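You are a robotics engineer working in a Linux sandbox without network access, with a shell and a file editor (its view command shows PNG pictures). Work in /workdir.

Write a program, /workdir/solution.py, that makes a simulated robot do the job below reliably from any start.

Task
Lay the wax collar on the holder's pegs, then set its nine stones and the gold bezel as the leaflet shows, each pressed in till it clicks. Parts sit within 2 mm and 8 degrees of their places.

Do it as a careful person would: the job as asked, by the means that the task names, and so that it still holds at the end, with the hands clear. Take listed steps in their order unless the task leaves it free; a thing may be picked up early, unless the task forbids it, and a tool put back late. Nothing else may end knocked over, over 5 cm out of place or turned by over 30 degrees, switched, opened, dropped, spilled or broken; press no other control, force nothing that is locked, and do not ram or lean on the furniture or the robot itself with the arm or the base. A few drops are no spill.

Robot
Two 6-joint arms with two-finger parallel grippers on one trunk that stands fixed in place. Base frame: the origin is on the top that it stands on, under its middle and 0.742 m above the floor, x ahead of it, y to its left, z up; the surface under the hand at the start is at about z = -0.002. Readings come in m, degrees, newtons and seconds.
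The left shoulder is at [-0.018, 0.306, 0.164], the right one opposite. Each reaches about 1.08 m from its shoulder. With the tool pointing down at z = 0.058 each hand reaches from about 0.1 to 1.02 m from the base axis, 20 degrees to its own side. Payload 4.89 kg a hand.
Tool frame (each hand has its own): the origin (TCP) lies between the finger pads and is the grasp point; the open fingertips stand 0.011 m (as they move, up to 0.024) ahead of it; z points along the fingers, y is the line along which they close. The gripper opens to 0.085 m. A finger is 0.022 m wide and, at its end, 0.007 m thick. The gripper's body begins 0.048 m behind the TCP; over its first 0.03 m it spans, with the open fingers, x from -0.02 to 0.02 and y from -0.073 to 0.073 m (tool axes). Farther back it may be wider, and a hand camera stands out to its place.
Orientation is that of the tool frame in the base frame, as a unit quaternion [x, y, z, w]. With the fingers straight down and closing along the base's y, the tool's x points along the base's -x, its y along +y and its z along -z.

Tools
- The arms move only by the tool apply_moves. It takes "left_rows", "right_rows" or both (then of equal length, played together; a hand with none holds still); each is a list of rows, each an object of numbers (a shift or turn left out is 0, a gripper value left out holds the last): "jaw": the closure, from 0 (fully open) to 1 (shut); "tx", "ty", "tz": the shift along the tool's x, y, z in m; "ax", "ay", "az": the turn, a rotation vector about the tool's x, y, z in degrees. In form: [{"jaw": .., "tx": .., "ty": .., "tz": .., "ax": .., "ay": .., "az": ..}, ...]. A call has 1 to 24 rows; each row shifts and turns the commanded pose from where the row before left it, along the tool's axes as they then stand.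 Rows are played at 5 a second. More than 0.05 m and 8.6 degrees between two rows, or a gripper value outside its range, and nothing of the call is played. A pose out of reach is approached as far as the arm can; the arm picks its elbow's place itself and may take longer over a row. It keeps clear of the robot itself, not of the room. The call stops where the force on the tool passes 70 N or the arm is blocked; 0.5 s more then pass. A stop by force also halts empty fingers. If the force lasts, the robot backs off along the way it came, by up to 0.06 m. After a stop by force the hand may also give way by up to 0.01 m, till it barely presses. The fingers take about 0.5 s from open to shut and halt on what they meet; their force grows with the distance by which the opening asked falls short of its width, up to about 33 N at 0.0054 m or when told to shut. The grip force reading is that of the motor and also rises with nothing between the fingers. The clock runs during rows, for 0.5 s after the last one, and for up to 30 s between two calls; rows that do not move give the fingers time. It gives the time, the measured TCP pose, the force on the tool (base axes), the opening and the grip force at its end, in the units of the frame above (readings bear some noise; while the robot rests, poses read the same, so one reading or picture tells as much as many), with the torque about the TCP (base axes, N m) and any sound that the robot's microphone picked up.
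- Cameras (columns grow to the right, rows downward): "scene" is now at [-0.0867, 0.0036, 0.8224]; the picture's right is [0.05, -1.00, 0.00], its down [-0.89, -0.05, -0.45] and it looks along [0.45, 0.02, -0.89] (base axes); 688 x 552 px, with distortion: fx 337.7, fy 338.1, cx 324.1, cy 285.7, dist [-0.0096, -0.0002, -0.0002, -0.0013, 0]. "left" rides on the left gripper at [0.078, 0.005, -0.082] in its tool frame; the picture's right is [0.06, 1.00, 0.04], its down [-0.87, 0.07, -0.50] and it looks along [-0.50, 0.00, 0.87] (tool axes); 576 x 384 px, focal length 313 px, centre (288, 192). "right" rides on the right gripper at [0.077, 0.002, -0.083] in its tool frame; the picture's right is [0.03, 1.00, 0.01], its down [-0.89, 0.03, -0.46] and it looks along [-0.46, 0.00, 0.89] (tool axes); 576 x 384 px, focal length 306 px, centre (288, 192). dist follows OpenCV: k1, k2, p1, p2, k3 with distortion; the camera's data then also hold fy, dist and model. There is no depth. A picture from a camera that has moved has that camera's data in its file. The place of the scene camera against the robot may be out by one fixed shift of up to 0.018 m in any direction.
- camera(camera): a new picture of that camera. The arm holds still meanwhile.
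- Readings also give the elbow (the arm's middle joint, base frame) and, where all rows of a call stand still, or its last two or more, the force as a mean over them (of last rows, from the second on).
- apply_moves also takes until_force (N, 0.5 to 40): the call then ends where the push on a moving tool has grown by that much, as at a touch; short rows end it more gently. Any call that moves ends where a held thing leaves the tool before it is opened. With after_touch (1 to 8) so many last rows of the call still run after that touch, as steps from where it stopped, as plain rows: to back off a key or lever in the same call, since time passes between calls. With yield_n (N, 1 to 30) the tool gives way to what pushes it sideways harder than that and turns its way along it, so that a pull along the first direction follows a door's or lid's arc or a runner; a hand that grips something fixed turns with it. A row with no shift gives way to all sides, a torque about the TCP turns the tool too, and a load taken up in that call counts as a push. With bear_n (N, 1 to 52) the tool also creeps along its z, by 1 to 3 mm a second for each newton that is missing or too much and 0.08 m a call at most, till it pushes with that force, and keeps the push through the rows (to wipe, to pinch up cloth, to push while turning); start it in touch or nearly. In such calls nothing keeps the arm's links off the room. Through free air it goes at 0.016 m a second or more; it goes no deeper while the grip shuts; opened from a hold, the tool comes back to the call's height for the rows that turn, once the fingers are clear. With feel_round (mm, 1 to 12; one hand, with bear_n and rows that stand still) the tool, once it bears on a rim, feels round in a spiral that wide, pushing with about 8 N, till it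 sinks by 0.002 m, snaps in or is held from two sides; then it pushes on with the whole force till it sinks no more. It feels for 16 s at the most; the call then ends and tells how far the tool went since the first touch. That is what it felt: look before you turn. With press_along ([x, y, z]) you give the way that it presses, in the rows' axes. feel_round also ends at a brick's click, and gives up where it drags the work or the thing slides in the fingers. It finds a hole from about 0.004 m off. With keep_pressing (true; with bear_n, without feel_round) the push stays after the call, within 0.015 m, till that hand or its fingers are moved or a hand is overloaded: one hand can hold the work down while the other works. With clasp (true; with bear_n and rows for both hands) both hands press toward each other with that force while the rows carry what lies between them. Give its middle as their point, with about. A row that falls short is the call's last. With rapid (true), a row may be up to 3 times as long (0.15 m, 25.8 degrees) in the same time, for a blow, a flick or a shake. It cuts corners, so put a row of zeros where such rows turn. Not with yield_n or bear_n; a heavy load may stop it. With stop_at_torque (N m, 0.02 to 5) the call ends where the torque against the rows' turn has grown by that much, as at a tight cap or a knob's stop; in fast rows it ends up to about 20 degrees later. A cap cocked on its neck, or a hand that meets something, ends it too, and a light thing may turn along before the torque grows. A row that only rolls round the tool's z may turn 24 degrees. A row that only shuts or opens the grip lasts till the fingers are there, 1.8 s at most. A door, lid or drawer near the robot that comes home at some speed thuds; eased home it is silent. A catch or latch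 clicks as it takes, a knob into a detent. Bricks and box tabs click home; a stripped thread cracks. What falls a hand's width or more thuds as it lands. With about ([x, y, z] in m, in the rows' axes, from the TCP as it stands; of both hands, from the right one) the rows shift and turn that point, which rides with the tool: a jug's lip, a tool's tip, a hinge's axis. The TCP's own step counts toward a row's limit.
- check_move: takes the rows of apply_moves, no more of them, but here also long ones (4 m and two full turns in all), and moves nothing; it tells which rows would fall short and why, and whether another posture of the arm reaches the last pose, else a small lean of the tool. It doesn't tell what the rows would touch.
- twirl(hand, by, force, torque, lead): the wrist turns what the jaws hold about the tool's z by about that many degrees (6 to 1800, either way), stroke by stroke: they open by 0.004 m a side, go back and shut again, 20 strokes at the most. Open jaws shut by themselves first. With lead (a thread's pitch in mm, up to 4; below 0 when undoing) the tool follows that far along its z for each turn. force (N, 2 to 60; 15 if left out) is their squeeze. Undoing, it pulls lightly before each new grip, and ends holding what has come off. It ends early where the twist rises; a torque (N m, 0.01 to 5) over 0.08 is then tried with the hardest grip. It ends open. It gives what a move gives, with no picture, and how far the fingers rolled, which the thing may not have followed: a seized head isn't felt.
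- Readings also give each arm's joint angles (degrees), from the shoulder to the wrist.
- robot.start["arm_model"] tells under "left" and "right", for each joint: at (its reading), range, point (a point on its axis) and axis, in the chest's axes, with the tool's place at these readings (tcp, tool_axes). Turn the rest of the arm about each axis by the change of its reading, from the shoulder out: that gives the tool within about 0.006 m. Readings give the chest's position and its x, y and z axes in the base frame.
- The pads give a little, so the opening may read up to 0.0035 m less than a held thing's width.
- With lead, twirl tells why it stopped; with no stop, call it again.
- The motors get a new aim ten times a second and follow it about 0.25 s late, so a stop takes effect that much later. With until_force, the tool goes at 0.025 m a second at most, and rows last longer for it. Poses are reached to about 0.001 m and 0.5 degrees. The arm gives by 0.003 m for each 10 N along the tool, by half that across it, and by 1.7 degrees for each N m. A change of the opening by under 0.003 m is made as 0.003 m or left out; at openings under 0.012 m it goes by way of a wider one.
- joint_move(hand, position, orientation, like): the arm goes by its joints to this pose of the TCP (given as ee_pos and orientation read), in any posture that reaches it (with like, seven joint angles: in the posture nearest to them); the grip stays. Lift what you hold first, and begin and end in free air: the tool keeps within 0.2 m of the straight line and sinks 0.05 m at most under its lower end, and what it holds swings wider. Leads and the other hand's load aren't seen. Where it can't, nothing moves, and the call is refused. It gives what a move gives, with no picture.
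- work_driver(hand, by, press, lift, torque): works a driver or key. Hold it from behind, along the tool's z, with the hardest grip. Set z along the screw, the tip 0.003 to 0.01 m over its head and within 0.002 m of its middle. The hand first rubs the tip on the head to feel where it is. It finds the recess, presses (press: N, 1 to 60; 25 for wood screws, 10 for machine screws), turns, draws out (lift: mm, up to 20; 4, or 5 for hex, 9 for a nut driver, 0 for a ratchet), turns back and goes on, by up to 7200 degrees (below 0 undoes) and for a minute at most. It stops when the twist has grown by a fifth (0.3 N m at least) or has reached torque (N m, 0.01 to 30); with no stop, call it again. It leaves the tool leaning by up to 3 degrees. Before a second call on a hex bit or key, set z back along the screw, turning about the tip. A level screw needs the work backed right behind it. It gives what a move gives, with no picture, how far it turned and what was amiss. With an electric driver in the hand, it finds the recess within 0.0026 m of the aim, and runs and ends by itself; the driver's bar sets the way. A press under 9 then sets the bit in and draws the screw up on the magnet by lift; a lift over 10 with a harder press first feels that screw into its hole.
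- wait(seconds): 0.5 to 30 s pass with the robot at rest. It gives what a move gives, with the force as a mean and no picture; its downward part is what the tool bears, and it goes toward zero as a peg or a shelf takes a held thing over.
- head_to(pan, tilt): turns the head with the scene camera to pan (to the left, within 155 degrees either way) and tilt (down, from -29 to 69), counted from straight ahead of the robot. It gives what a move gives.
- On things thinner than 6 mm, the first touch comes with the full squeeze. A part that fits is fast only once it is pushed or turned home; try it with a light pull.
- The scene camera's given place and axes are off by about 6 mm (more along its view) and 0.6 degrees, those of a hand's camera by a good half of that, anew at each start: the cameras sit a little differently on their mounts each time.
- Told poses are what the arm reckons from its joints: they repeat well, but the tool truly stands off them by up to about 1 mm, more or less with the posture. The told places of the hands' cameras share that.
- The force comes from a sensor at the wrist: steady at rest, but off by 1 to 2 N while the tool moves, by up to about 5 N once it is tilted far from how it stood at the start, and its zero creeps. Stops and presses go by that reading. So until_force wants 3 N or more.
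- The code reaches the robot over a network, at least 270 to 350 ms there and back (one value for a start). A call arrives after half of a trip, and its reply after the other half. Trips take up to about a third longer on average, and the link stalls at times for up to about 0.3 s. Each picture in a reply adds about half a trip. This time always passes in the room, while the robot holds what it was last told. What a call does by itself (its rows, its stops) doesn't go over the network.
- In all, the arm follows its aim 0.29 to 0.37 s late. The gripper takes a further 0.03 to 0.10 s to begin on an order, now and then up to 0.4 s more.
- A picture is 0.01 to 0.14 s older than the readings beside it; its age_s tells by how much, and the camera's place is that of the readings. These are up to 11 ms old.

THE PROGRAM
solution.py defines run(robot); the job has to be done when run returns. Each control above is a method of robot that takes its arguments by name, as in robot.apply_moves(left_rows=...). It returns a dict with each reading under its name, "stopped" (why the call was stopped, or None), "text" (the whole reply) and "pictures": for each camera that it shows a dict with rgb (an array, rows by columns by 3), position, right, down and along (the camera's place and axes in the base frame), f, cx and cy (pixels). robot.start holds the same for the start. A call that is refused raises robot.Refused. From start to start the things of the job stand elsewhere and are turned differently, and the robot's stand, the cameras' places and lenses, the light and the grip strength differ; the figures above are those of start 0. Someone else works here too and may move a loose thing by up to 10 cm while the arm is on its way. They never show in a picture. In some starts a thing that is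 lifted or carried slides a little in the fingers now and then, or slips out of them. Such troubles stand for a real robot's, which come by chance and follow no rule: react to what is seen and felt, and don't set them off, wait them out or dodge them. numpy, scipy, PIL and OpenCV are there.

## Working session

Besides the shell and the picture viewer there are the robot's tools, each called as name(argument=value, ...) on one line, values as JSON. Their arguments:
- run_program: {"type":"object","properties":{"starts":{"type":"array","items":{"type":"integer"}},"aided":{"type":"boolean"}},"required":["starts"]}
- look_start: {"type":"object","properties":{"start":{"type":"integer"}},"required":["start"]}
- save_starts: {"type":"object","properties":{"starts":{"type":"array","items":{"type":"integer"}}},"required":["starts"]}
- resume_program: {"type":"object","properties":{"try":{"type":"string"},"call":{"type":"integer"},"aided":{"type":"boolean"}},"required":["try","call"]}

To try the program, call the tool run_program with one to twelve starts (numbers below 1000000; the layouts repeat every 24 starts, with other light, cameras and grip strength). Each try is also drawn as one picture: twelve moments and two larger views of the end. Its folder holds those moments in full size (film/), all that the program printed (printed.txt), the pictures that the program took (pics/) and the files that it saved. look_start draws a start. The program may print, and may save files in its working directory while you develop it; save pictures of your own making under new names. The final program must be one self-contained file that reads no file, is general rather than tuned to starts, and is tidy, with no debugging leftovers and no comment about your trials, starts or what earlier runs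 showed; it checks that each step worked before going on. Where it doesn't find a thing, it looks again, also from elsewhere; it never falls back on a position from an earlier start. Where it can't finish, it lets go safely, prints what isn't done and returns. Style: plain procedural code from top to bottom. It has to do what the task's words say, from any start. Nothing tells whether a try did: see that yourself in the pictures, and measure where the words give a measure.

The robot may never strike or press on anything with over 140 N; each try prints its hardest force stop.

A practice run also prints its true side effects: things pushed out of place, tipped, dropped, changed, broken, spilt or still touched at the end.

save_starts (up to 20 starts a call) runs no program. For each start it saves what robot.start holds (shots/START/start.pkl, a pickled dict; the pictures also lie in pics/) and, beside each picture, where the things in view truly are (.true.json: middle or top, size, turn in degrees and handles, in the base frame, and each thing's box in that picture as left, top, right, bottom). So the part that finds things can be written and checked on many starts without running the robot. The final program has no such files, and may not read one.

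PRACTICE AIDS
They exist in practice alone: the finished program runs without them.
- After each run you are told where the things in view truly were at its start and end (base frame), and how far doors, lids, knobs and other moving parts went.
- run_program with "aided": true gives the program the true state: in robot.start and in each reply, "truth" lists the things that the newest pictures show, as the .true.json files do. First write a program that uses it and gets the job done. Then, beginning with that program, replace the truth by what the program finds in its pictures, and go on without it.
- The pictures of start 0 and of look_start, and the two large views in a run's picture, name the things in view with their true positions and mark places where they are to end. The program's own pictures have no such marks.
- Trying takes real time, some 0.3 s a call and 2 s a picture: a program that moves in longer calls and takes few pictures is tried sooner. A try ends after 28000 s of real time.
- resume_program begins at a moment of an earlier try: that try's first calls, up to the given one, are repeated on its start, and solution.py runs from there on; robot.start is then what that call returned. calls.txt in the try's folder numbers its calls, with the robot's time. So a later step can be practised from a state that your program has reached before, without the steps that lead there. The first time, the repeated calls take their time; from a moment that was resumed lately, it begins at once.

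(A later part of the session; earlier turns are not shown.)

```bash
cd /workdir/src && cat 4_see.py 5_fit.py
```

```text
# ---------------------------------------------------------------- pictures

def view_of(hand, picture, tool, opening, other_tool):
    """A picture with its camera, and a mask of where the robot isn't in it."""
    axes = np.array([picture[name] for name in ('right', 'down', 'along')]).T
    rgb = np.asarray(picture['rgb'], np.float32)
    view = dict(hand=hand, rgb=rgb, tool=tool, f=picture['f'], centre=np.array([picture['cx'], picture['cy']]) - 0.5,
                told=pose(np.array(picture['position']) * 1000, Rotation.from_matrix(axes).as_matrix()),
                smooth=cv2.GaussianBlur(rgb, (0, 0), 1.0), free=np.ones(rgb.shape[:2], np.float32))
    for box in finger_boxes(opening, 1.5):
        cover(view['free'], view, apply(tool, box))
    upper, _ = arm_balls(hand, tool) or (POLE, None)
    for *place, radius in np.vstack([POLE, upper, *(arm_balls(OTHER[hand], other_tool) or ())]):
        cover(view['free'], view, place + 1.15 * radius * BALL)
    return view


BALL = unit(np.array([[x, y, z] for x in (-1, 0, 1) for y in (-1, 0, 1) for z in (-1, 0, 1)], float))


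def camera_of(view):
    return view['told'] @ BODY['mount'][view['hand']]


def pixels(view, seen):
    """Where points that are given in the camera's frame lie in the picture."""
    return np.clip(seen[..., :2] / np.maximum(seen[..., 2:], 1e-3) * view['f'] + view['centre'], -9999, 9999)


def project(view, points):
    return pixels(view, apply(inverse(camera_of(view)), points))


def sample(image, places):
    """The image at these pixel places; zero outside it."""
    grid = np.asarray(places, np.float32).reshape(len(places), -1, 2)
    return cv2.remap(image, grid, None, cv2.INTER_LINEAR).reshape(places.shape[:-1] + image.shape[2:])


def cover(mask, view, points):
    """Blanks in a mask what the hull of these points hides."""
    seen = apply(inverse(camera_of(view)), points)
    if seen[:, 2].min() > 5:
        cv2.fillConvexPoly(mask, cv2.convexHull(np.rint(pixels(view, seen)).astype(np.int32)), 0)


def hue_of(rgb):
    """The logs of red and of blue over green; grey is zero."""
    logs = np.log(rgb + 6)
    return logs[..., ::2] - logs[..., 1:2]


TABLE_RGB = np.array([85, 103, 113], np.float32)
TABLE_HUE = hue_of(TABLE_RGB)


def white_balance(views):
    """The gains that turn the commonest colour into the table's."""
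    colours = np.vstack([view['smooth'][::4, ::4][view['free'][::4, ::4] > 0] for view in views])
    hues = hue_of(colours)
    counts, edges, _ = np.histogram2d(*hues.T, 100, [[-1, 1], [-1, 1]])
    peak = np.unravel_index(cv2.GaussianBlur(counts, (0, 0), 1.5).argmax(), counts.shape)
    return TABLE_RGB / np.median(colours[length(hues - edges[list(peak)] - 0.01) < 0.06], axis=0)


def colours_at(view, points):
    """At these points the hue, the log of the brightness against the table's, and whether they are seen."""
    places = project(view, points)
    rgb = sample(view['smooth'], places) * BODY['gains'][view['hand']]
    light = np.log((rgb.mean(axis=-1) + 6) / (TABLE_RGB.mean() + 6))
    return hue_of(rgb), light, sample(view['free'], places) > 0.99


def behind_leaflet(view, points):
    """Which of these points the leaflet hides."""
    eye = camera_of(view)[:3, 3]
    corners = np.array([[x, y, z] for x, z in ((-0.005, 0), (0.23, 0.66), (0.47, 0)) for y in (-0.51, 0.51)])
    corners = apply(ROOM['leaflet'], corners * ROOM['leaflet width'])
    level = points[..., 2].mean()
    shadow = eye + (corners - eye) * (eye[2] - level) / np.maximum(eye[2] - corners[:, 2:], 10)
    outline = cv2.convexHull(shadow[:, :2].astype(np.float32))[:, 0]
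    inward = (np.roll(outline, -1, axis=0) - outline) @ [[0, 1], [-1, 0]]
    return (points[..., :2] @ inward.T > (outline * inward).sum(axis=1)).all(axis=-1)


def likeness(hue, wanted, strictness=1.5):
    """From 0 for grey and other colours to 1 for the wanted colour."""
    along = hue @ wanted
    across = hue @ (-wanted[1], wanted[0])
    return np.clip((along - strictness * np.abs(across)) / np.dot(wanted, wanted), 0, 1)


def looks_blue(hue, _):
    return length(hue - TABLE_HUE) < 0.12


def looks_bare(hue, light):
    """The table's blue, or the dark grey of the flat plates on it."""
    return looks_blue(hue, light) | ((length(hue - TABLE_HUE / 4) < 0.2) & (light < -0.25))


def looks_white(hue, light):
    return (length(hue - (0.03, -0.05)) < 0.17) & (light > -0.25)


# ---------------------------------------------------------------- the map of the table

MAP_CELL = 2.0
MAP = np.dstack(np.meshgrid(np.arange(-90, 810, MAP_CELL), np.arange(-720, 720, MAP_CELL), [0.0], indexing='ij'))


def map_value(values, points):
    cells = np.rint((points[..., :2] - MAP[0, 0, :2]) / MAP_CELL).astype(int)
    cells = np.clip(cells, 0, np.array(values.shape) - 1)
    return values[cells[..., 0], cells[..., 1]]


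def level(height):
    """The map's points at this height over the table."""
    return MAP + (ROOM['table'] + height) * UP


def mosaic(views, points, measure, leaflet_hides=True):
    """The mean of measure(hue, light) at these points, over the views that show them."""
    total = count = 0
    for view in views:
        hue, light, seen = colours_at(view, points)
        if leaflet_hides:
            seen &= ~behind_leaflet(view, points)
        total, count = total + measure(hue, light) * seen, count + seen
    return (total / np.maximum(count, 1)).astype(np.float32)


def best_match(values, outside, radius, yaws, height):
    """Finds a shape on the map, given the distance of points from it. Gives its contrast and its pose."""
    steps = np.arange(-radius // MAP_CELL, 1 - (-radius // MAP_CELL)) * MAP_CELL
    patch = np.dstack(np.meshgrid(steps, steps, [0.0], indexing='ij'))
    best = (-np.inf, None)
    for yaw in yaws:
        distance = outside(patch @ turn(z=yaw))
        inner, rim = distance < 0, (distance > 0) & (distance < 12)
        scores = cv2.filter2D(values, -1, inner / inner.sum() - rim / rim.sum(), borderType=cv2.BORDER_CONSTANT)
        cell = np.unravel_index(scores.argmax(), scores.shape)
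        if scores[cell] > best[0]:
            best = (scores[cell], pose(MAP[cell] + (ROOM['table'] + height) * UP, turn(z=yaw)))
    return best


def find_leaflet(views):
    """Finds the leaflet by the long white edge of its near foot, within the table's outline."""
    def outside(points):
        return np.where((np.abs(points[..., 1]) < 170) & (points[..., 0] < 18), -points[..., 0], np.inf)

    def papery(hue, light):
        return 0.5 * looks_white(hue, light) + 0.5 * ~looks_bare(hue, light)

    blue = cv2.erode((mosaic(views, level(0), looks_blue, False) > 0.6).astype(np.uint8), disc(60 / MAP_CELL))
    paper = mosaic(views, level(0), papery, False) * cv2.fillConvexPoly(blue, cv2.convexHull(cv2.findNonZero(blue)), 1)
    contrast, foot = best_match(paper, outside, 180, np.arange(-40.0, 41.0), 0)
    if contrast < 0.45:
        return False
    along = np.arange(-400, 401)
    face = np.array([[(z / 2.75, y, z) for y in along] for z in range(6, 60, 3)])
    filled = mosaic(views, apply(foot, face), looks_bare, False).mean(axis=0) < 0.45
    runs, _ = ndimage.label(ndimage.binary_closing(filled, np.ones(15)) | (np.abs(along) < 100))
    ends = along[runs == runs[400]][[0, -1]]
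    ROOM['leaflet'], ROOM['leaflet width'] = foot @ pose((0, ends.mean(), 0)), np.ptp(ends) + 4.0
    return True


def spot_holder(views):
    """The holder's rough pose: the wooden board, turned so that its reddish bed lies right."""
    def outside(points):
        return box_distance([np.abs(points[..., k]) - BOARD_HALF[k] * ROOM['scale'] for k in (0, 1)])

    top = BOARD_HEIGHT + BED_HEIGHT
    wood = mosaic(views, level(BOARD_HEIGHT), lambda hue, _: likeness(hue, (0.25, -0.35), 0.5))
    contrast, middle = best_match(wood, outside, 150, np.arange(0, 180, 3.0), top)
    red = mosaic(views, level(top), lambda hue, _: hue[..., 0])
    bed = ARC_RADIUS * ROOM['scale'] * radial(np.linspace(-80, 80, 40))
    ways = [middle @ pose(axes=turn(z=yaw)) @ pose((0, -BOARD_MIDDLE[1] * ROOM['scale'], 0)) for yaw in (0, 180)]
    return max(ways, key=lambda way: map_value(red, apply(way, bed)).mean()) if contrast > 0.5 else None


def collar_half_width(angles):
    share = (np.asarray(angles) / COLLAR_ANGLE) ** 2
    return 18.3 - 11.7 * share + 2.0 * share ** 2


def spot_collar(views, height=16):
    """The collar's rough pose, from its green crescent."""
    def outside(points):
        x, y = points[..., 0] / ROOM['scale'], points[..., 1] / ROOM['scale'] - 55
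        angle = np.abs(np.degrees(np.arctan2(x, -y)))
        across = np.abs(np.hypot(x, y) - ARC_RADIUS) - collar_half_width(np.minimum(angle, 85))
        return np.maximum(across, 1.5 * (angle - 85))

    green = mosaic(views, level(height), lambda hue, _: likeness(hue, (-0.45, -0.22), 0.8))
    contrast, middle = best_match(green, outside, 120, np.arange(0, 360, 3.0), height)
    return middle @ pose((0, 55 * ROOM['scale'], 0)) if contrast > 0.3 else None


def disc(diameter):
    return cv2.getStructuringElement(cv2.MORPH_ELLIPSE, (int(diameter) | 1,) * 2)


def table_corner():
    """The pose of the table's far left corner."""
    patches, _ = ndimage.label(ROOM['open'] > 10)
    top = MAP[patches == 1 + np.bincount(patches.ravel())[1:].argmax()]
    axes = min((turn(z=yaw) for yaw in np.arange(-15, 15, 0.5)),
               key=lambda axes: (top @ axes[:, 0]).max() - top.mean(axis=0) @ axes[:, 0] + np.ptp(top @ axes[:, 1]) / 2)
    return pose(axes=axes) @ pose((top @ axes).max(axis=0) + (10, 10, 0))


def map_clutter(views, collar):
    """Maps the distance from whatever else is bulky: from what hides a wide patch of table in most views."""
    bulky = mosaic(views, level(0), lambda hue, light: ~looks_bare(hue, light)) > 0.6
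    bulky &= holder_distance(level(0)) > 25
    known = [(apply(collar, (0, -55, 0)), 130), ((0, 0), 100), (HUB, 140), (HUB * (1, -1, 1), 140)]
    for middle, radius in known:
        bulky &= length(MAP[..., :2] - middle[:2]) > radius
    bulky = cv2.morphologyEx(bulky.astype(np.uint8), cv2.MORPH_CLOSE, disc(40 / MAP_CELL))
    bulky = cv2.morphologyEx(bulky, cv2.MORPH_OPEN, disc(56 / MAP_CELL)) > 0
    bulky[-1] = True
    blue = mosaic(views, level(0), looks_blue)
    ROOM['open'] = ndimage.distance_transform_edt(ndimage.median_filter(blue, 3) > 0.6) * MAP_CELL
    ROOM['corner'] = table_corner()
    ROOM['clutter'] = (ndimage.distance_transform_edt(~bulky) - ndimage.distance_transform_edt(bulky)) * MAP_CELL


def woodiness(views, points):
    """From 0 to 1, how well the colour at these points agrees with that of the holder's board."""
    def measure(hand):
        return lambda hue, _: np.clip(1.8 - length((hue - BODY['wood'][hand]) / (0.05, 0.1)), 0, 1)

    return np.max([mosaic([view for view in views if view['hand'] == hand], points, measure(hand))
                   for hand in {view['hand'] for view in views}], axis=0)


def around(values, radius):
    """For each cell the values on a circle round it, sorted."""
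    shifts = np.rint(radius * radial(np.arange(0, 360, 30))[:, :2]).astype(int)
    return np.sort([np.roll(values, shift, (0, 1)) for shift in shifts], axis=0)


def spot_parts(views, name, points):
    """The places on a grid of points where something of this part's colour and size lies, the likeliest first."""
    def colour(hue, light):
        if part['hue'] is None:
            return light + 1 - 2.5 * np.clip(length(hue) - 0.08, 0, 0.4)
        return likeness(hue, part['hue'], 1.0 if part['dome'] else 0.5)

    part = PARTS[name]
    cell = length(points[0, 1] - points[0, 0]) / ROOM['scale']
    small, large = np.array(part['half']) / cell
    wooden = woodiness(views, points)
    values = mosaic(views, points, colour) * (1 - wooden)
    outside = around(cv2.GaussianBlur(values, (0, 0), 1.5 / cell), 1.15 * large + 6 / cell)[-4]
    scores = cv2.GaussianBlur(values, (0, 0), 0.45 * small) - outside
    if not part['dome']:
        ring = around(cv2.dilate(values, disc(5 / cell)), (small + large) / 2 - 1.4 / cell)[1:7].mean(axis=0)
        ring = cv2.GaussianBlur(ring - np.maximum(outside, cv2.blur(values, (3, 3))), (0, 0), 1.5 / cell)
        scores = np.maximum(ring, scores / 2)
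    bare = np.maximum(mosaic(views, points, looks_bare), holder_distance(points) < 7)
    scores *= around(0.4 + 0.6 * bare, 1.15 * large + 6 / cell)[3:9].mean(axis=0)
    x, y, _ = np.moveaxis(apply(inverse(ROOM['holder']['right']), points) / ROOM['scale'], -1, 0)
    on_tab = np.maximum(np.abs(np.abs(x) - TAB_MIDDLE[0]), np.abs(y - TAB_MIDDLE[1])) < TAB_HALF
    peaks = (scores == cv2.dilate(scores, disc(3 * large))) & (scores > 0.12) & ~(on_tab & (part['hue'] is None))
    peaks &= map_value(ROOM['clutter'], points) > -6
    return sorted(zip(scores[peaks].tolist(), points[peaks]), key=lambda found: -found[0])


# ---------------------------------------------------------------- fitting outlines to pictures
#
# An outline function gives, for an eye in the thing's own frame, pieces of the thing's outline:
# points, their tangents, points that show the thing's colour, and how much mere shading counts.

def polygon_edges(corners, spacing, ends=0.04):
    """Points along an anticlockwise line through corners, with their tangents and outward normals."""
    points, tangents = [], []
    for start, end in zip(corners, corners[1:]):
        count = max(1, round(length(end - start) / spacing))
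        shares = ends + (1 - 2 * ends) * (np.arange(count) + 0.5) / count
        points.append(start + shares[:, None] * (end - start))
        tangents.append(np.tile(unit(end - start), (count, 1)))
    return np.vstack(points), np.vstack(tangents), np.cross(np.vstack(tangents), UP)


def bed_edges():
    arc = radial(np.linspace(-BED_ANGLE, BED_ANGLE, 60))
    return polygon_edges(np.vstack([BED_OUTER * arc, BED_INNER * arc[::-1], BED_OUTER * arc[:1]]), 5)


def board_edges():
    corners = BOARD_MIDDLE + BOARD_HALF * np.array([(-1, -1), (1, -1), (1, 1), (-1, 1), (-1, -1)])
    return polygon_edges(np.c_[corners, np.full(5, -BED_HEIGHT)], 7)


def collar_edges():
    angles = np.linspace(-COLLAR_ANGLE + 1, COLLAR_ANGLE - 1, 75)
    width = collar_half_width(angles)[:, None]
    lines = [(ARC_RADIUS + width) * radial(angles), ((ARC_RADIUS - width) * radial(angles))[::-1]]
    lines += [peg + EYELET_RADIUS * radial(np.linspace(62, 298, 17) - 10 * np.sign(peg[0])) for peg in PEGS]
    return [np.vstack(column) for column in zip(*(polygon_edges(line, 5) for line in lines))]


BED_EDGES, BOARD_EDGES, COLLAR_EDGES = bed_edges(), board_edges(), collar_edges()


def rounded_outline(edges, eye, thickness, rounding):
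    """Where the line of sight grazes a plate with rounded edges."""
    points, _, normals = edges
    slant, steep = unit(np.c_[((eye - points) * normals).sum(axis=1), eye[2] - points[:, 2]]).T[..., None]
    drop = np.where(slant > 0, thickness - rounding, rounding) + rounding * slant
    return points + rounding * (steep - 1) * normals - drop * UP


def holder_outline(eye):
    points, tangents, normals = BED_EDGES
    slant = ((eye - points) * normals).sum(axis=1) / eye[2]
    sharp = (slant < 0) | (slant > 0.2)
    bed = (points[sharp], tangents[sharp], points, 1.0)
    points, tangents, normals = BOARD_EDGES
    return [bed, (rounded_outline(BOARD_EDGES, eye, BOARD_HEIGHT, BOARD_ROUNDING), tangents, points - 6 * normals, 0.15)]


def collar_outline(eye):
    points, tangents, normals = COLLAR_EDGES
    return [(rounded_outline(COLLAR_EDGES, eye, COLLAR_THICKNESS, COLLAR_ROUNDING), tangents, points - 2 * normals, 0.15)]


def part_corners(name):
    """Points whose hull is the part."""
    part = PARTS[name]
    ring = radial(np.arange(0, 360, 9))
    if part['repeat'] == 90:
        ring = np.array([(x * a, y * b, 0) for x in (1, -1) for y in (1, -1) for a, b in ((1, 0.8), (0.8, 1))])
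    ring = ring * (*part['half'], 0)
    return np.vstack([ring] + [ring * np.cos(rise) + (part['wall'] + part['dome'] * np.sin(rise)) * UP
                               for rise in (0, 0.4, 0.8, 1.2)])


def part_outline(name, lying):
    """The outline function of a part that lies about so. The plates that the arms stand on may hide its foot."""
    def outline(eye):
        along = unit(corners.mean(axis=0) - eye)
        right = np.linalg.svd(along[None])[2][1]
        flat = (corners - eye) @ np.c_[right, np.cross(right, along)] / ((corners - eye) @ along)[:, None]
        hull = cv2.convexHull(flat.astype(np.float32), returnPoints=False)[:, 0]
        hull = np.r_[hull, hull[0]]
        way = np.r_[0, np.cumsum(length(np.diff(flat[hull], axis=0)))]
        points, ahead = (np.stack([np.interp((np.arange(48) + start) / 48 * way[-1], way, axis)
                                   for axis in corners[hull].T], axis=1) for start in (0.5, 0.55))
        return [(points, unit(ahead - points), inner, 0.4)]

    x, y, z = apply(lying, part_corners(name) * ROOM['scale']).T
    hidden = np.maximum(-z, 0) * (np.maximum(np.abs(x - HUB[0]), np.abs(np.abs(y) + HUB[1])) < PLATE_HALF)
    corners = part_corners(name) + np.outer(hidden / ROOM['scale'], lying[2, :3])
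    inner = corners * (0.6, 0.6, 1) if PARTS[name]['dome'] else corners[40:80] * (0.91, 0.91, 0.9)
    return outline


def find_edges(view, places, normals, own, shading, reach):
    """Along each outward normal, where the thing's own colour gives way to another, and how sharply."""
    offsets = np.arange(-reach - 2, reach + 2.1, 0.5)
    lines = places[:, None] + offsets[:, None] * normals[:, None]
    aside = (normals @ [[0, 1], [-1, 0]])[:, None]
    profiles = np.mean([sample(view['rgb'], lines + k * aside) for k in (-1.5, -0.5, 0.5, 1.5)], axis=0)
    unshaded = profiles @ (np.eye(3) - (1 - shading) * np.outer(own, own))
    slopes = 2 * length(ndimage.gaussian_filter1d(unshaded, 1.5, axis=1, order=1, mode='nearest'))
    foreign = length(unit(profiles + 3) - own)
    best = (slopes[:, 4:-4] * np.clip(foreign[:, 8:] - foreign[:, :-8] + 0.06, 0.02, 0.4)).argmax(axis=1) + 4
    for _ in range(2):
        best = np.clip(best + np.argmax([slopes[np.arange(len(best)), best + k] for k in (-1, 0, 1)], axis=0) - 1, 4, len(offsets) - 5)
    before, peak, after = (slopes[np.arange(len(best)), best + k] for k in (-1, 0, 1))
    shift = np.clip(0.25 * (before - after) / np.minimum(before - 2 * peak + after, -1e-9), -0.5, 0.5)
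    return offsets[best] + shift, np.where(peak >= np.maximum(before, after), peak, 0)


def match_outline(view, outline, to_camera, reach):
    """For the outline's points in view: the points, their edges in the picture, the normals, and which are sharp."""
    matches = []
    for points, tangents, inner, shading in outline(np.linalg.inv(to_camera)[:3, 3]):
        places, ahead, inner = (pixels(view, apply(to_camera, p)) for p in (points, points + 0.1 * tangents, inner))
        normals = unit(ahead - places) @ [[0, 1], [-1, 0]]
        colours = unit(np.vstack([sample(view['rgb'], inner)[sample(view['free'], inner) > 0.99], np.ones(3)]))
        own = unit(np.median(colours[np.ptp(colours, axis=1) >= np.median(np.ptp(colours, axis=1))], axis=0))
        offsets, strengths = find_edges(view, places, normals, own, shading, reach)
        seen = np.minimum(*(sample(view['free'], places + k * normals) for k in (-2, 2))) > 0.99
        matches.append([column[seen] for column in
                        (points, places + offsets[:, None] * normals, normals, strengths > 1.0)])
    return [np.concatenate(column) for column in zip(*matches)]


def fit_outline(views, outline, guess, freedom, reaches=(6, 4, 3, 2, 2), pivot=np.zeros(3)):
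    """Moves a thing from its guessed pose till its outline lies on the edges in the views.

    freedom holds the spread allowed to its shift (3) and its turn about pivot (3), and may go on with
    that of the scale (1) and of the camera's place on its mount (6). Each picture may also be off by
    a part of a pixel. The result's 'match' is the share of the outline that lies on an edge.
    """
    def moved(x):
        return guess @ pose(pivot) @ step_pose(x) @ pose(-pivot)

    def to_camera(k, x):
        size = np.diag([ROOM['scale'] + x[6]] * 3 + [1])
        return inverse(camera_of(views[k]) @ step_pose(x[7:])) @ moved(x) @ size

    def misses(x):
        return np.concatenate([((pixels(views[k], apply(to_camera(k, x), points)) + x[13 + 2 * k:15 + 2 * k] - edges)
                                * normals).sum(axis=1) for k, (points, edges, normals, _) in enumerate(matches)])

    spread = np.r_[freedom, np.zeros(13 - len(freedom)), np.full(2 * len(views), 0.4)]
    basis = np.diag(spread)[spread > 0]
    amounts = np.zeros(len(basis))
    for reach in reaches:
        x = amounts @ basis
        matches = [match_outline(view, outline, to_camera(k, x), reach) for k, view in enumerate(views)]
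        sharp = np.concatenate([match[3] for match in matches])
        before = left = misses(x)
        slopes = np.stack([(misses(x + 0.001 * row) - before) / 0.001 for row in basis], axis=1)
        for softness in (reach, reach / 2, reach / 4, reach / 5):
            weighted = slopes.T * 3 * sharp / (1 + (left / softness) ** 2)
            change = np.linalg.solve(weighted @ slopes + np.eye(len(basis)), -weighted @ before - amounts)
            left = before + slopes @ change
        amounts = amounts + change
    x = amounts @ basis
    return dict(pose=moved(x), scale=ROOM['scale'] + x[6], mount=step_pose(x[7:]),
                match=(sharp * np.exp(-left ** 2)).sum() / max(len(left), 12 * len(views)))
```

```bash
cd /workdir/src && cat 6_look.py
```

```text
# ---------------------------------------------------------------- looking for things

def take_view(hand):
    picture = BODY['robot'].camera(camera=hand)['pictures'][hand]
    view = view_of(hand, picture, tool_now(hand), opening_now(hand), tool_now(OTHER[hand]))
    BODY['camera'][hand] = inverse(view['tool']) @ camera_of(view)
    return view


def use_hand(hand):
    if not park(OTHER[hand]):
        raise RuntimeError(f'the {OTHER[hand]} arm cannot be taken out of the way')
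    BODY['working'] = hand


def look_at(hand, point, distance, yaw, pitch, earlier=()):
    """A view of a point, taken as nearly as there is room for from this distance and way; None if there is none.

    It avoids looking through the holder, or from the same side as an earlier view.
    """
    def cost(change):
        back = -pointing_down(yaw + change[1], pitch + change[2]) @ BODY['camera'][hand][:3, :3] @ SIGHT
        hidden = 3 - holder_distance(point + np.outer((14, 22, 30), back), hand).min()
        alike = sum(length(unit(camera_of(view)[:3, 3] - point) - back) < 0.45 for view in earlier)
        return np.abs(change) @ (1, 1, 4) + 30 * max(hidden, 0) + 250 * alike

    use_hand(hand)
    if opening_now(hand) > 3:
        open_to(hand, 0)
    changes = [(more, turned, leaned) for more in (0, 35, 80, 150) for turned in range(-180, 180, 20)
               for leaned in (0, -15, 15, -30, 30)]
    tries = 0
    for more, turned, leaned in sorted(changes, key=cost):
        sight = apply(BODY['camera'][hand], np.outer(np.linspace(0, distance + more, 8), SIGHT))
        axes = pointing_down(yaw + turned, pitch + leaned)
        goal = pose(point - axes @ sight[-1], axes)
        if goal[2, 3] > ROOM['table'] + 60 and fits(hand, goal, 0, [sight[:-2]]):
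            if travel(hand, goal):
                return take_view(hand)
            tries += 1
            if tries > 12:
                break
    return None


def sweep(count):
    """Views of the whole table by both hands. They are taken from other places each time."""
    views = []
    for hand in (BODY['working'], OTHER[BODY['working']]):
        use_hand(hand)
        open_to(hand, 0 if count % 2 else FULL_OPENING)
        for x, y, z, pitch in ((340, 150, 260, 3), (420, 350, 340, 8), (340, 330, 250, 35), (290, 130, 250, 38)):
            axes = pointing_down(SIDE[hand] * (0, 35, -35)[count % 3], pitch)
            goals = [pose((x, -SIDE[hand] * (y - inward), z), axes) for inward in (0, 40, 80, 130)]
            if any(fits(hand, goal, opening_now(hand)) and travel(hand, goal) for goal in goals):
                views.append(take_view(hand))
    return views


def survey():
    """Finds the leaflet, the holder and the collar roughly, and maps the rest. Gives the views and the collar."""
    views = []
    for count in range(3):
        views += sweep(count)
        for hand in SIDE:
            BODY['gains'][hand] = white_balance([view for view in views if view['hand'] == hand])
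        if find_leaflet(views):
            holder, collar = spot_holder(views), spot_collar(views)
            if holder is not None and collar is not None:
                ROOM['holder'] = {hand: holder for hand in SIDE}
                map_clutter(views, collar)
                return views, collar
    raise RuntimeError('the leaflet, the holder or the collar is nowhere to be seen')


def measure_holder(hand):
    """Measures the holder as this hand knows it, and with it its size and how the hand's camera truly sits."""
    views = []
    for offset in (0, 30, -30):
        holder = ROOM['holder'][hand]
        for along, distance, yaw, pitch in ((-70, 175, -80, 35), (70, 170, -80, -5), (0, 200, -60, 42),
                                            (0, 270, 0, -12), (-70, 170, 80, -5), (70, 175, 80, 35)):
            view = look_at(hand, apply(holder, (along, -55, 0)), distance, yaw_of(holder) + 90 + yaw + offset, pitch)
            views += [view] if view else []
        if len(views) < 5:
            continue
        fit = fit_outline(views, holder_outline, holder, (8, 8, 8, 0, 0, 4, 0.04, 2, 2, 6, 0.4, 0.4, 0.4),
                          (16, 14, 12, 10, 8, 6, 4, 3, 2, 2, 2))
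        if fit['match'] > 0.75:
            BODY['mount'][hand] = BODY['mount'][hand] @ fit['mount']
            ROOM['holder'][hand], ROOM['scale'] = fit['pose'], fit['scale']
            ROOM['table'] = fit['pose'][2, 3] - (BED_HEIGHT + BOARD_HEIGHT) * fit['scale']
            board = apply(fit['pose'], patch_round((0, -30, -BED_HEIGHT), 25))
            colours = [colours_at(view, board) for view in views]
            BODY['wood'][hand] = np.median(np.vstack([hue[seen] for hue, _, seen in colours]), axis=0)
            return views
    raise RuntimeError('the holder could not be measured')


def locate_collar(hand, rough):
    """The collar's pose from two close views of where it was; None if they don't show it well."""
    middle = apply(rough, (0, -55, 0))
    yaw = wrapped(yaw_of(rough) - yaw_of(tool_now(hand)), 180) + yaw_of(tool_now(hand))
    views = list(filter(None, (look_at(hand, middle, 200, yaw + turned, -3) for turned in (-70, 70))))
    if not views:
        return None
    guesses = [rough, spot_collar(views, rough[2, 3] - ROOM['table'])]
    results = [fit_outline(views, collar_outline, guess, (8, 8, 8, 6, 6, 5), (12, 10, 8, 6, 4, 3, 2, 2),
                           np.array([0, -65, 0])) for guess in guesses if guess is not None]
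    best = max(results, key=lambda fit: fit['match'])
    return best['pose'] if best['match'] > 0.6 else None


def resting_level(points):
    """These points, set to about the height of a stone's middle that lies there."""
    points = points * (1, 1, 0) + ROOM['table'] * UP
    tops = np.array([BOARD_HEIGHT, BOARD_HEIGHT + BED_HEIGHT + COLLAR_THICKNESS]) * ROOM['scale']
    ground = np.max([top * (holder_distance(points + (top - 1) * UP) < 0) for top in tops], axis=0)
    return points + (np.maximum(ground, 2.5) + 5)[..., None] * UP


def worth_a_look(name, place):
    """Whether this is neither where the part has been looked for in vain nor where a stone is set."""
    known = ROOM['ruled out'][name] + (list(ROOM['set'].values()) if PARTS[name]['dome'] else [])
    return all(length((place - other)[:2]) > 9 for other in known)


def note_sightings(views, names, points):
    """Adds to the places where loose parts seem to lie."""
    points = resting_level(points)
    for name in names:
        for score, place in spot_parts(views, name, points)[:10]:
            if worth_a_look(name, place):
                ROOM['sightings'][name] = [sighting for sighting in ROOM['sightings'][name]
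                                           if length((place - sighting[1])[:2]) > 12] + [(score, place)]


def look_there_first(name, place):
    """Notes that a part has come to lie near this place. It goes before its twin, since it may be in the way."""
    ROOM['ruled out'][name] = [known for known in ROOM['ruled out'][name] if length(known - place) > 120]
    ROOM['sightings'][name] = [(min(score, 0.45), other) for score, other in ROOM['sightings'][name]] + [(9.0, place)]


def patch_round(place, radius):
    steps = np.arange(-radius, radius, 1.0)
    return np.dstack(np.meshgrid(steps, steps, [0.0], indexing='ij')) + place


def middle_of(name):
    return PARTS[name]['wall'] * 0.6 * ROOM['scale'] * UP


def turned_over(name, lying):
    return lying @ pose(PARTS[name]['wall'] * ROOM['scale'] * UP, turn(x=180))


def beads_on_top(views, name, lying):
    """Of the two poses in which the bezel has this outline, the one that agrees with where its beads are seen."""
    sides = lying, turned_over(name, lying)
    view, side = max(((view, side) for view in views for side in (0, 1)),
                     key=lambda way: unit(apply(inverse(sides[way[1]]), camera_of(way[0])[:3, 3]))[2])
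    ring = radial(np.arange(0, 360, 3)) * (*np.subtract(PARTS[name]['half'], 1.5), 0)
    ring = apply(sides[side], (ring + (PARTS[name]['wall'] + BEAD_HEIGHT) * UP) * ROOM['scale'])
    ripples = np.abs(np.fft.rfft(np.log(sample(view['rgb'], project(view, ring))[:, 0] + 6))) / len(ring)
    return sides[side if length(ripples[BEADS - 2:BEADS + 3]) > 0.017 else 1 - side]


def glints(views, name, lying):
    """How brightly a stone's upper face mirrors a lamp in each view: over 1 for its dome, under 1 for its flat foot."""
    part = PARTS[name]
    face = patch_round((0.5, 0.5, 0), 10).reshape(-1, 3) / 10
    face = 0.7 * face[length(face) < 1] * (*part['half'], 0) + (part['wall'] + 0.8 * part['dome']) * (lying[2, 2] > 0) * UP
    results = []
    for view in views:
        rgb = view['rgb'] * BODY['gains'][view['hand']]
        specks = cv2.morphologyEx(cv2.GaussianBlur(rgb.min(axis=2), (0, 0), 0.7), cv2.MORPH_TOPHAT, disc(7))
        places = project(view, apply(lying, face * ROOM['scale']))
        results.append(sample(specks, places).max() / (np.median(sample(rgb.max(axis=2), places)) + 1))
    return np.array(results) / (0.25 if part['hue'] else 0.11)


def shows_colour(views, name, lying):
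    """Whether the views show the part's own colour where it would be in this pose."""
    part, rings = PARTS[name], np.split(part_corners(name) * ROOM['scale'], 5)
    points = apply(lying, np.vstack(rings[1:4]) * (0.7, 0.7, 0.85) if part['dome'] else rings[1] * (0.91, 0.91, 0.9))
    hues = np.array([np.median(colours_at(view, points)[0], axis=0) for view in views])
    return likeness(hues, part['hue'], 1.0).mean() > 0.3 if part['hue'] else length(hues).max() < 0.24


def fit_part(views, name, guess, leeway):
    """Fits a part that may tilt by about leeway from the guess. Where its colour isn't seen, nothing matches."""
    freedom = (3, 3, 3, leeway, leeway, 30 * bool(PARTS[name]['repeat']))
    fit = fit_outline(views, part_outline(name, guess), guess, freedom, (8, 6, 4, 3, 2, 2), middle_of(name))
    return dict(fit, leeway=leeway, match=fit['match'] * shows_colour(views, name, fit['pose']))


def locate_part(views, name, place):
    """Fits a part that the first view shows at this place: lying flat there, unless another pose fits much better."""
    def best(middles, turns, leeway):
        guesses = [pose(middle, turn(z=yaw) @ turn(y=tilt)) @ pose(-middle_of(name))
                   for middle in middles for yaw, tilt in turns]
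        return max((fit_part(views, name, guess, leeway) for guess in guesses), key=lambda fit: fit['match'])

    turns = list(product(range(0, PARTS[name]['repeat'] or 1, 30), (0, 180)))
    flat = best([place], turns, 0)
    if flat['match'] > 0.9:
        return flat
    sight = place - camera_of(views[0])[:3, 3]
    other = best(place + np.outer(ROOM['table'] + np.arange(5, 40, 6.2) - place[2], sight / sight[2]), turns, 0)
    if other['match'] > flat['match'] + 0.1:
        flat = other
    turns = [(yaw, tilt) for tilt, every in ((25, 90), (90, 45), (140, 90)) for yaw in range(0, 360, every)]
    tipped = best([place, apply(flat['pose'], middle_of(name))], turns, 25)
    clearly = tipped['match'] > max(flat['match'] + 0.08, other['match'] + 0.04)
    return tipped if clearly and 9 < tilt_of(tipped['pose']) < 171 else flat


def right_way_up(views, name, fit):
    """The part's pose. Its outline hardly tells which face is up, but its beads or its glint do."""
    lying = fit['pose']
    if not PARTS[name]['dome']:
        return beads_on_top(views, name, lying)
    if lying[2, 2] * np.sign(np.median(glints(views, name, lying)) - 1) > -0.5:
        return lying
    return fit_part(views, name, turned_over(name, lying), fit['leeway'])['pose']


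def hand_for(place):
    """The hand that has the most room to take something there; the working one if it has enough."""
    def merit(hand):
        upright, *leaning = (sum(fits(hand, pose(place, pointing_down(yaw, pitch)) @ pose((0, 0, -24)), 20, room=-10)
                                 for yaw in range(0, 360, 30)) for pitch in (0, -25, 25, 52))
        failures = sum(length(place - other) < 25 for other in BODY['out of reach'][hand])
        return -failures, min(upright, 9), sum(leaning) * (upright < 9), hand == BODY['working']

    return max(SIDE, key=merit)


def check_sighting(name, place):
    """Looks closely at a place. Gives the hand, the part's pose and the view from above, or None."""
    hand = hand_for(place)
    above = look_at(hand, place, 170, yaw_of(tool_now(hand)), 15)
    if above is None:
        return None
    spots = [spot for _, spot in spot_parts([above], name, resting_level(patch_round(place, 70)))
             if length((spot - place)[:2]) < 30 and worth_a_look(name, spot)]
    views = [above]
    if spots:
        for turned, pitch in ((0, -25), (90, -20), (180, -20)):
            views += filter(None, [look_at(hand, spots[0], 165, yaw_of(above['tool']) + turned, pitch, views)])
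            fit = locate_part(views, name, spots[0])
            shine = glints(views, name, fit['pose']) if PARTS[name]['dome'] else [1]
            if len(views) > 1 and (fit['match'] < 0.4 or fit['match'] > 0.7 and not min(shine) < 1 < max(shine)):
                break
        if fit['match'] > 0.55 and worth_a_look(name, apply(fit['pose'], middle_of(name))):
            return hand, right_way_up(views, name, fit), above
    ROOM['ruled out'][name].append(spots[0] if spots else place)
    wider = look_at(hand, place, 280, yaw_of(above['tool']) + 90, 15)
    note_sightings([above, wider or above], [name], patch_round(place, 190))
    return None


def find_part(name):
    """Checks the likeliest places for a loose part, and searches the table anew when there is none left."""
    for count, least in enumerate((0.25, 0.2, 0.15, 0.12)):
        if count == 2:
            ROOM['ruled out'][name].clear()
        if count:
            views = sweep(count)
            for some in [[view] for view in views] + [views]:
                note_sightings(some, [name], MAP)
        for _ in range(8):
            sightings = ROOM['sightings'][name]
            sightings.sort(key=lambda sighting: sighting[0])
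            if sightings and sightings[-1][0] > least:
                found = check_sighting(name, sightings.pop()[1])
                if found:
                    return found
    return None
```

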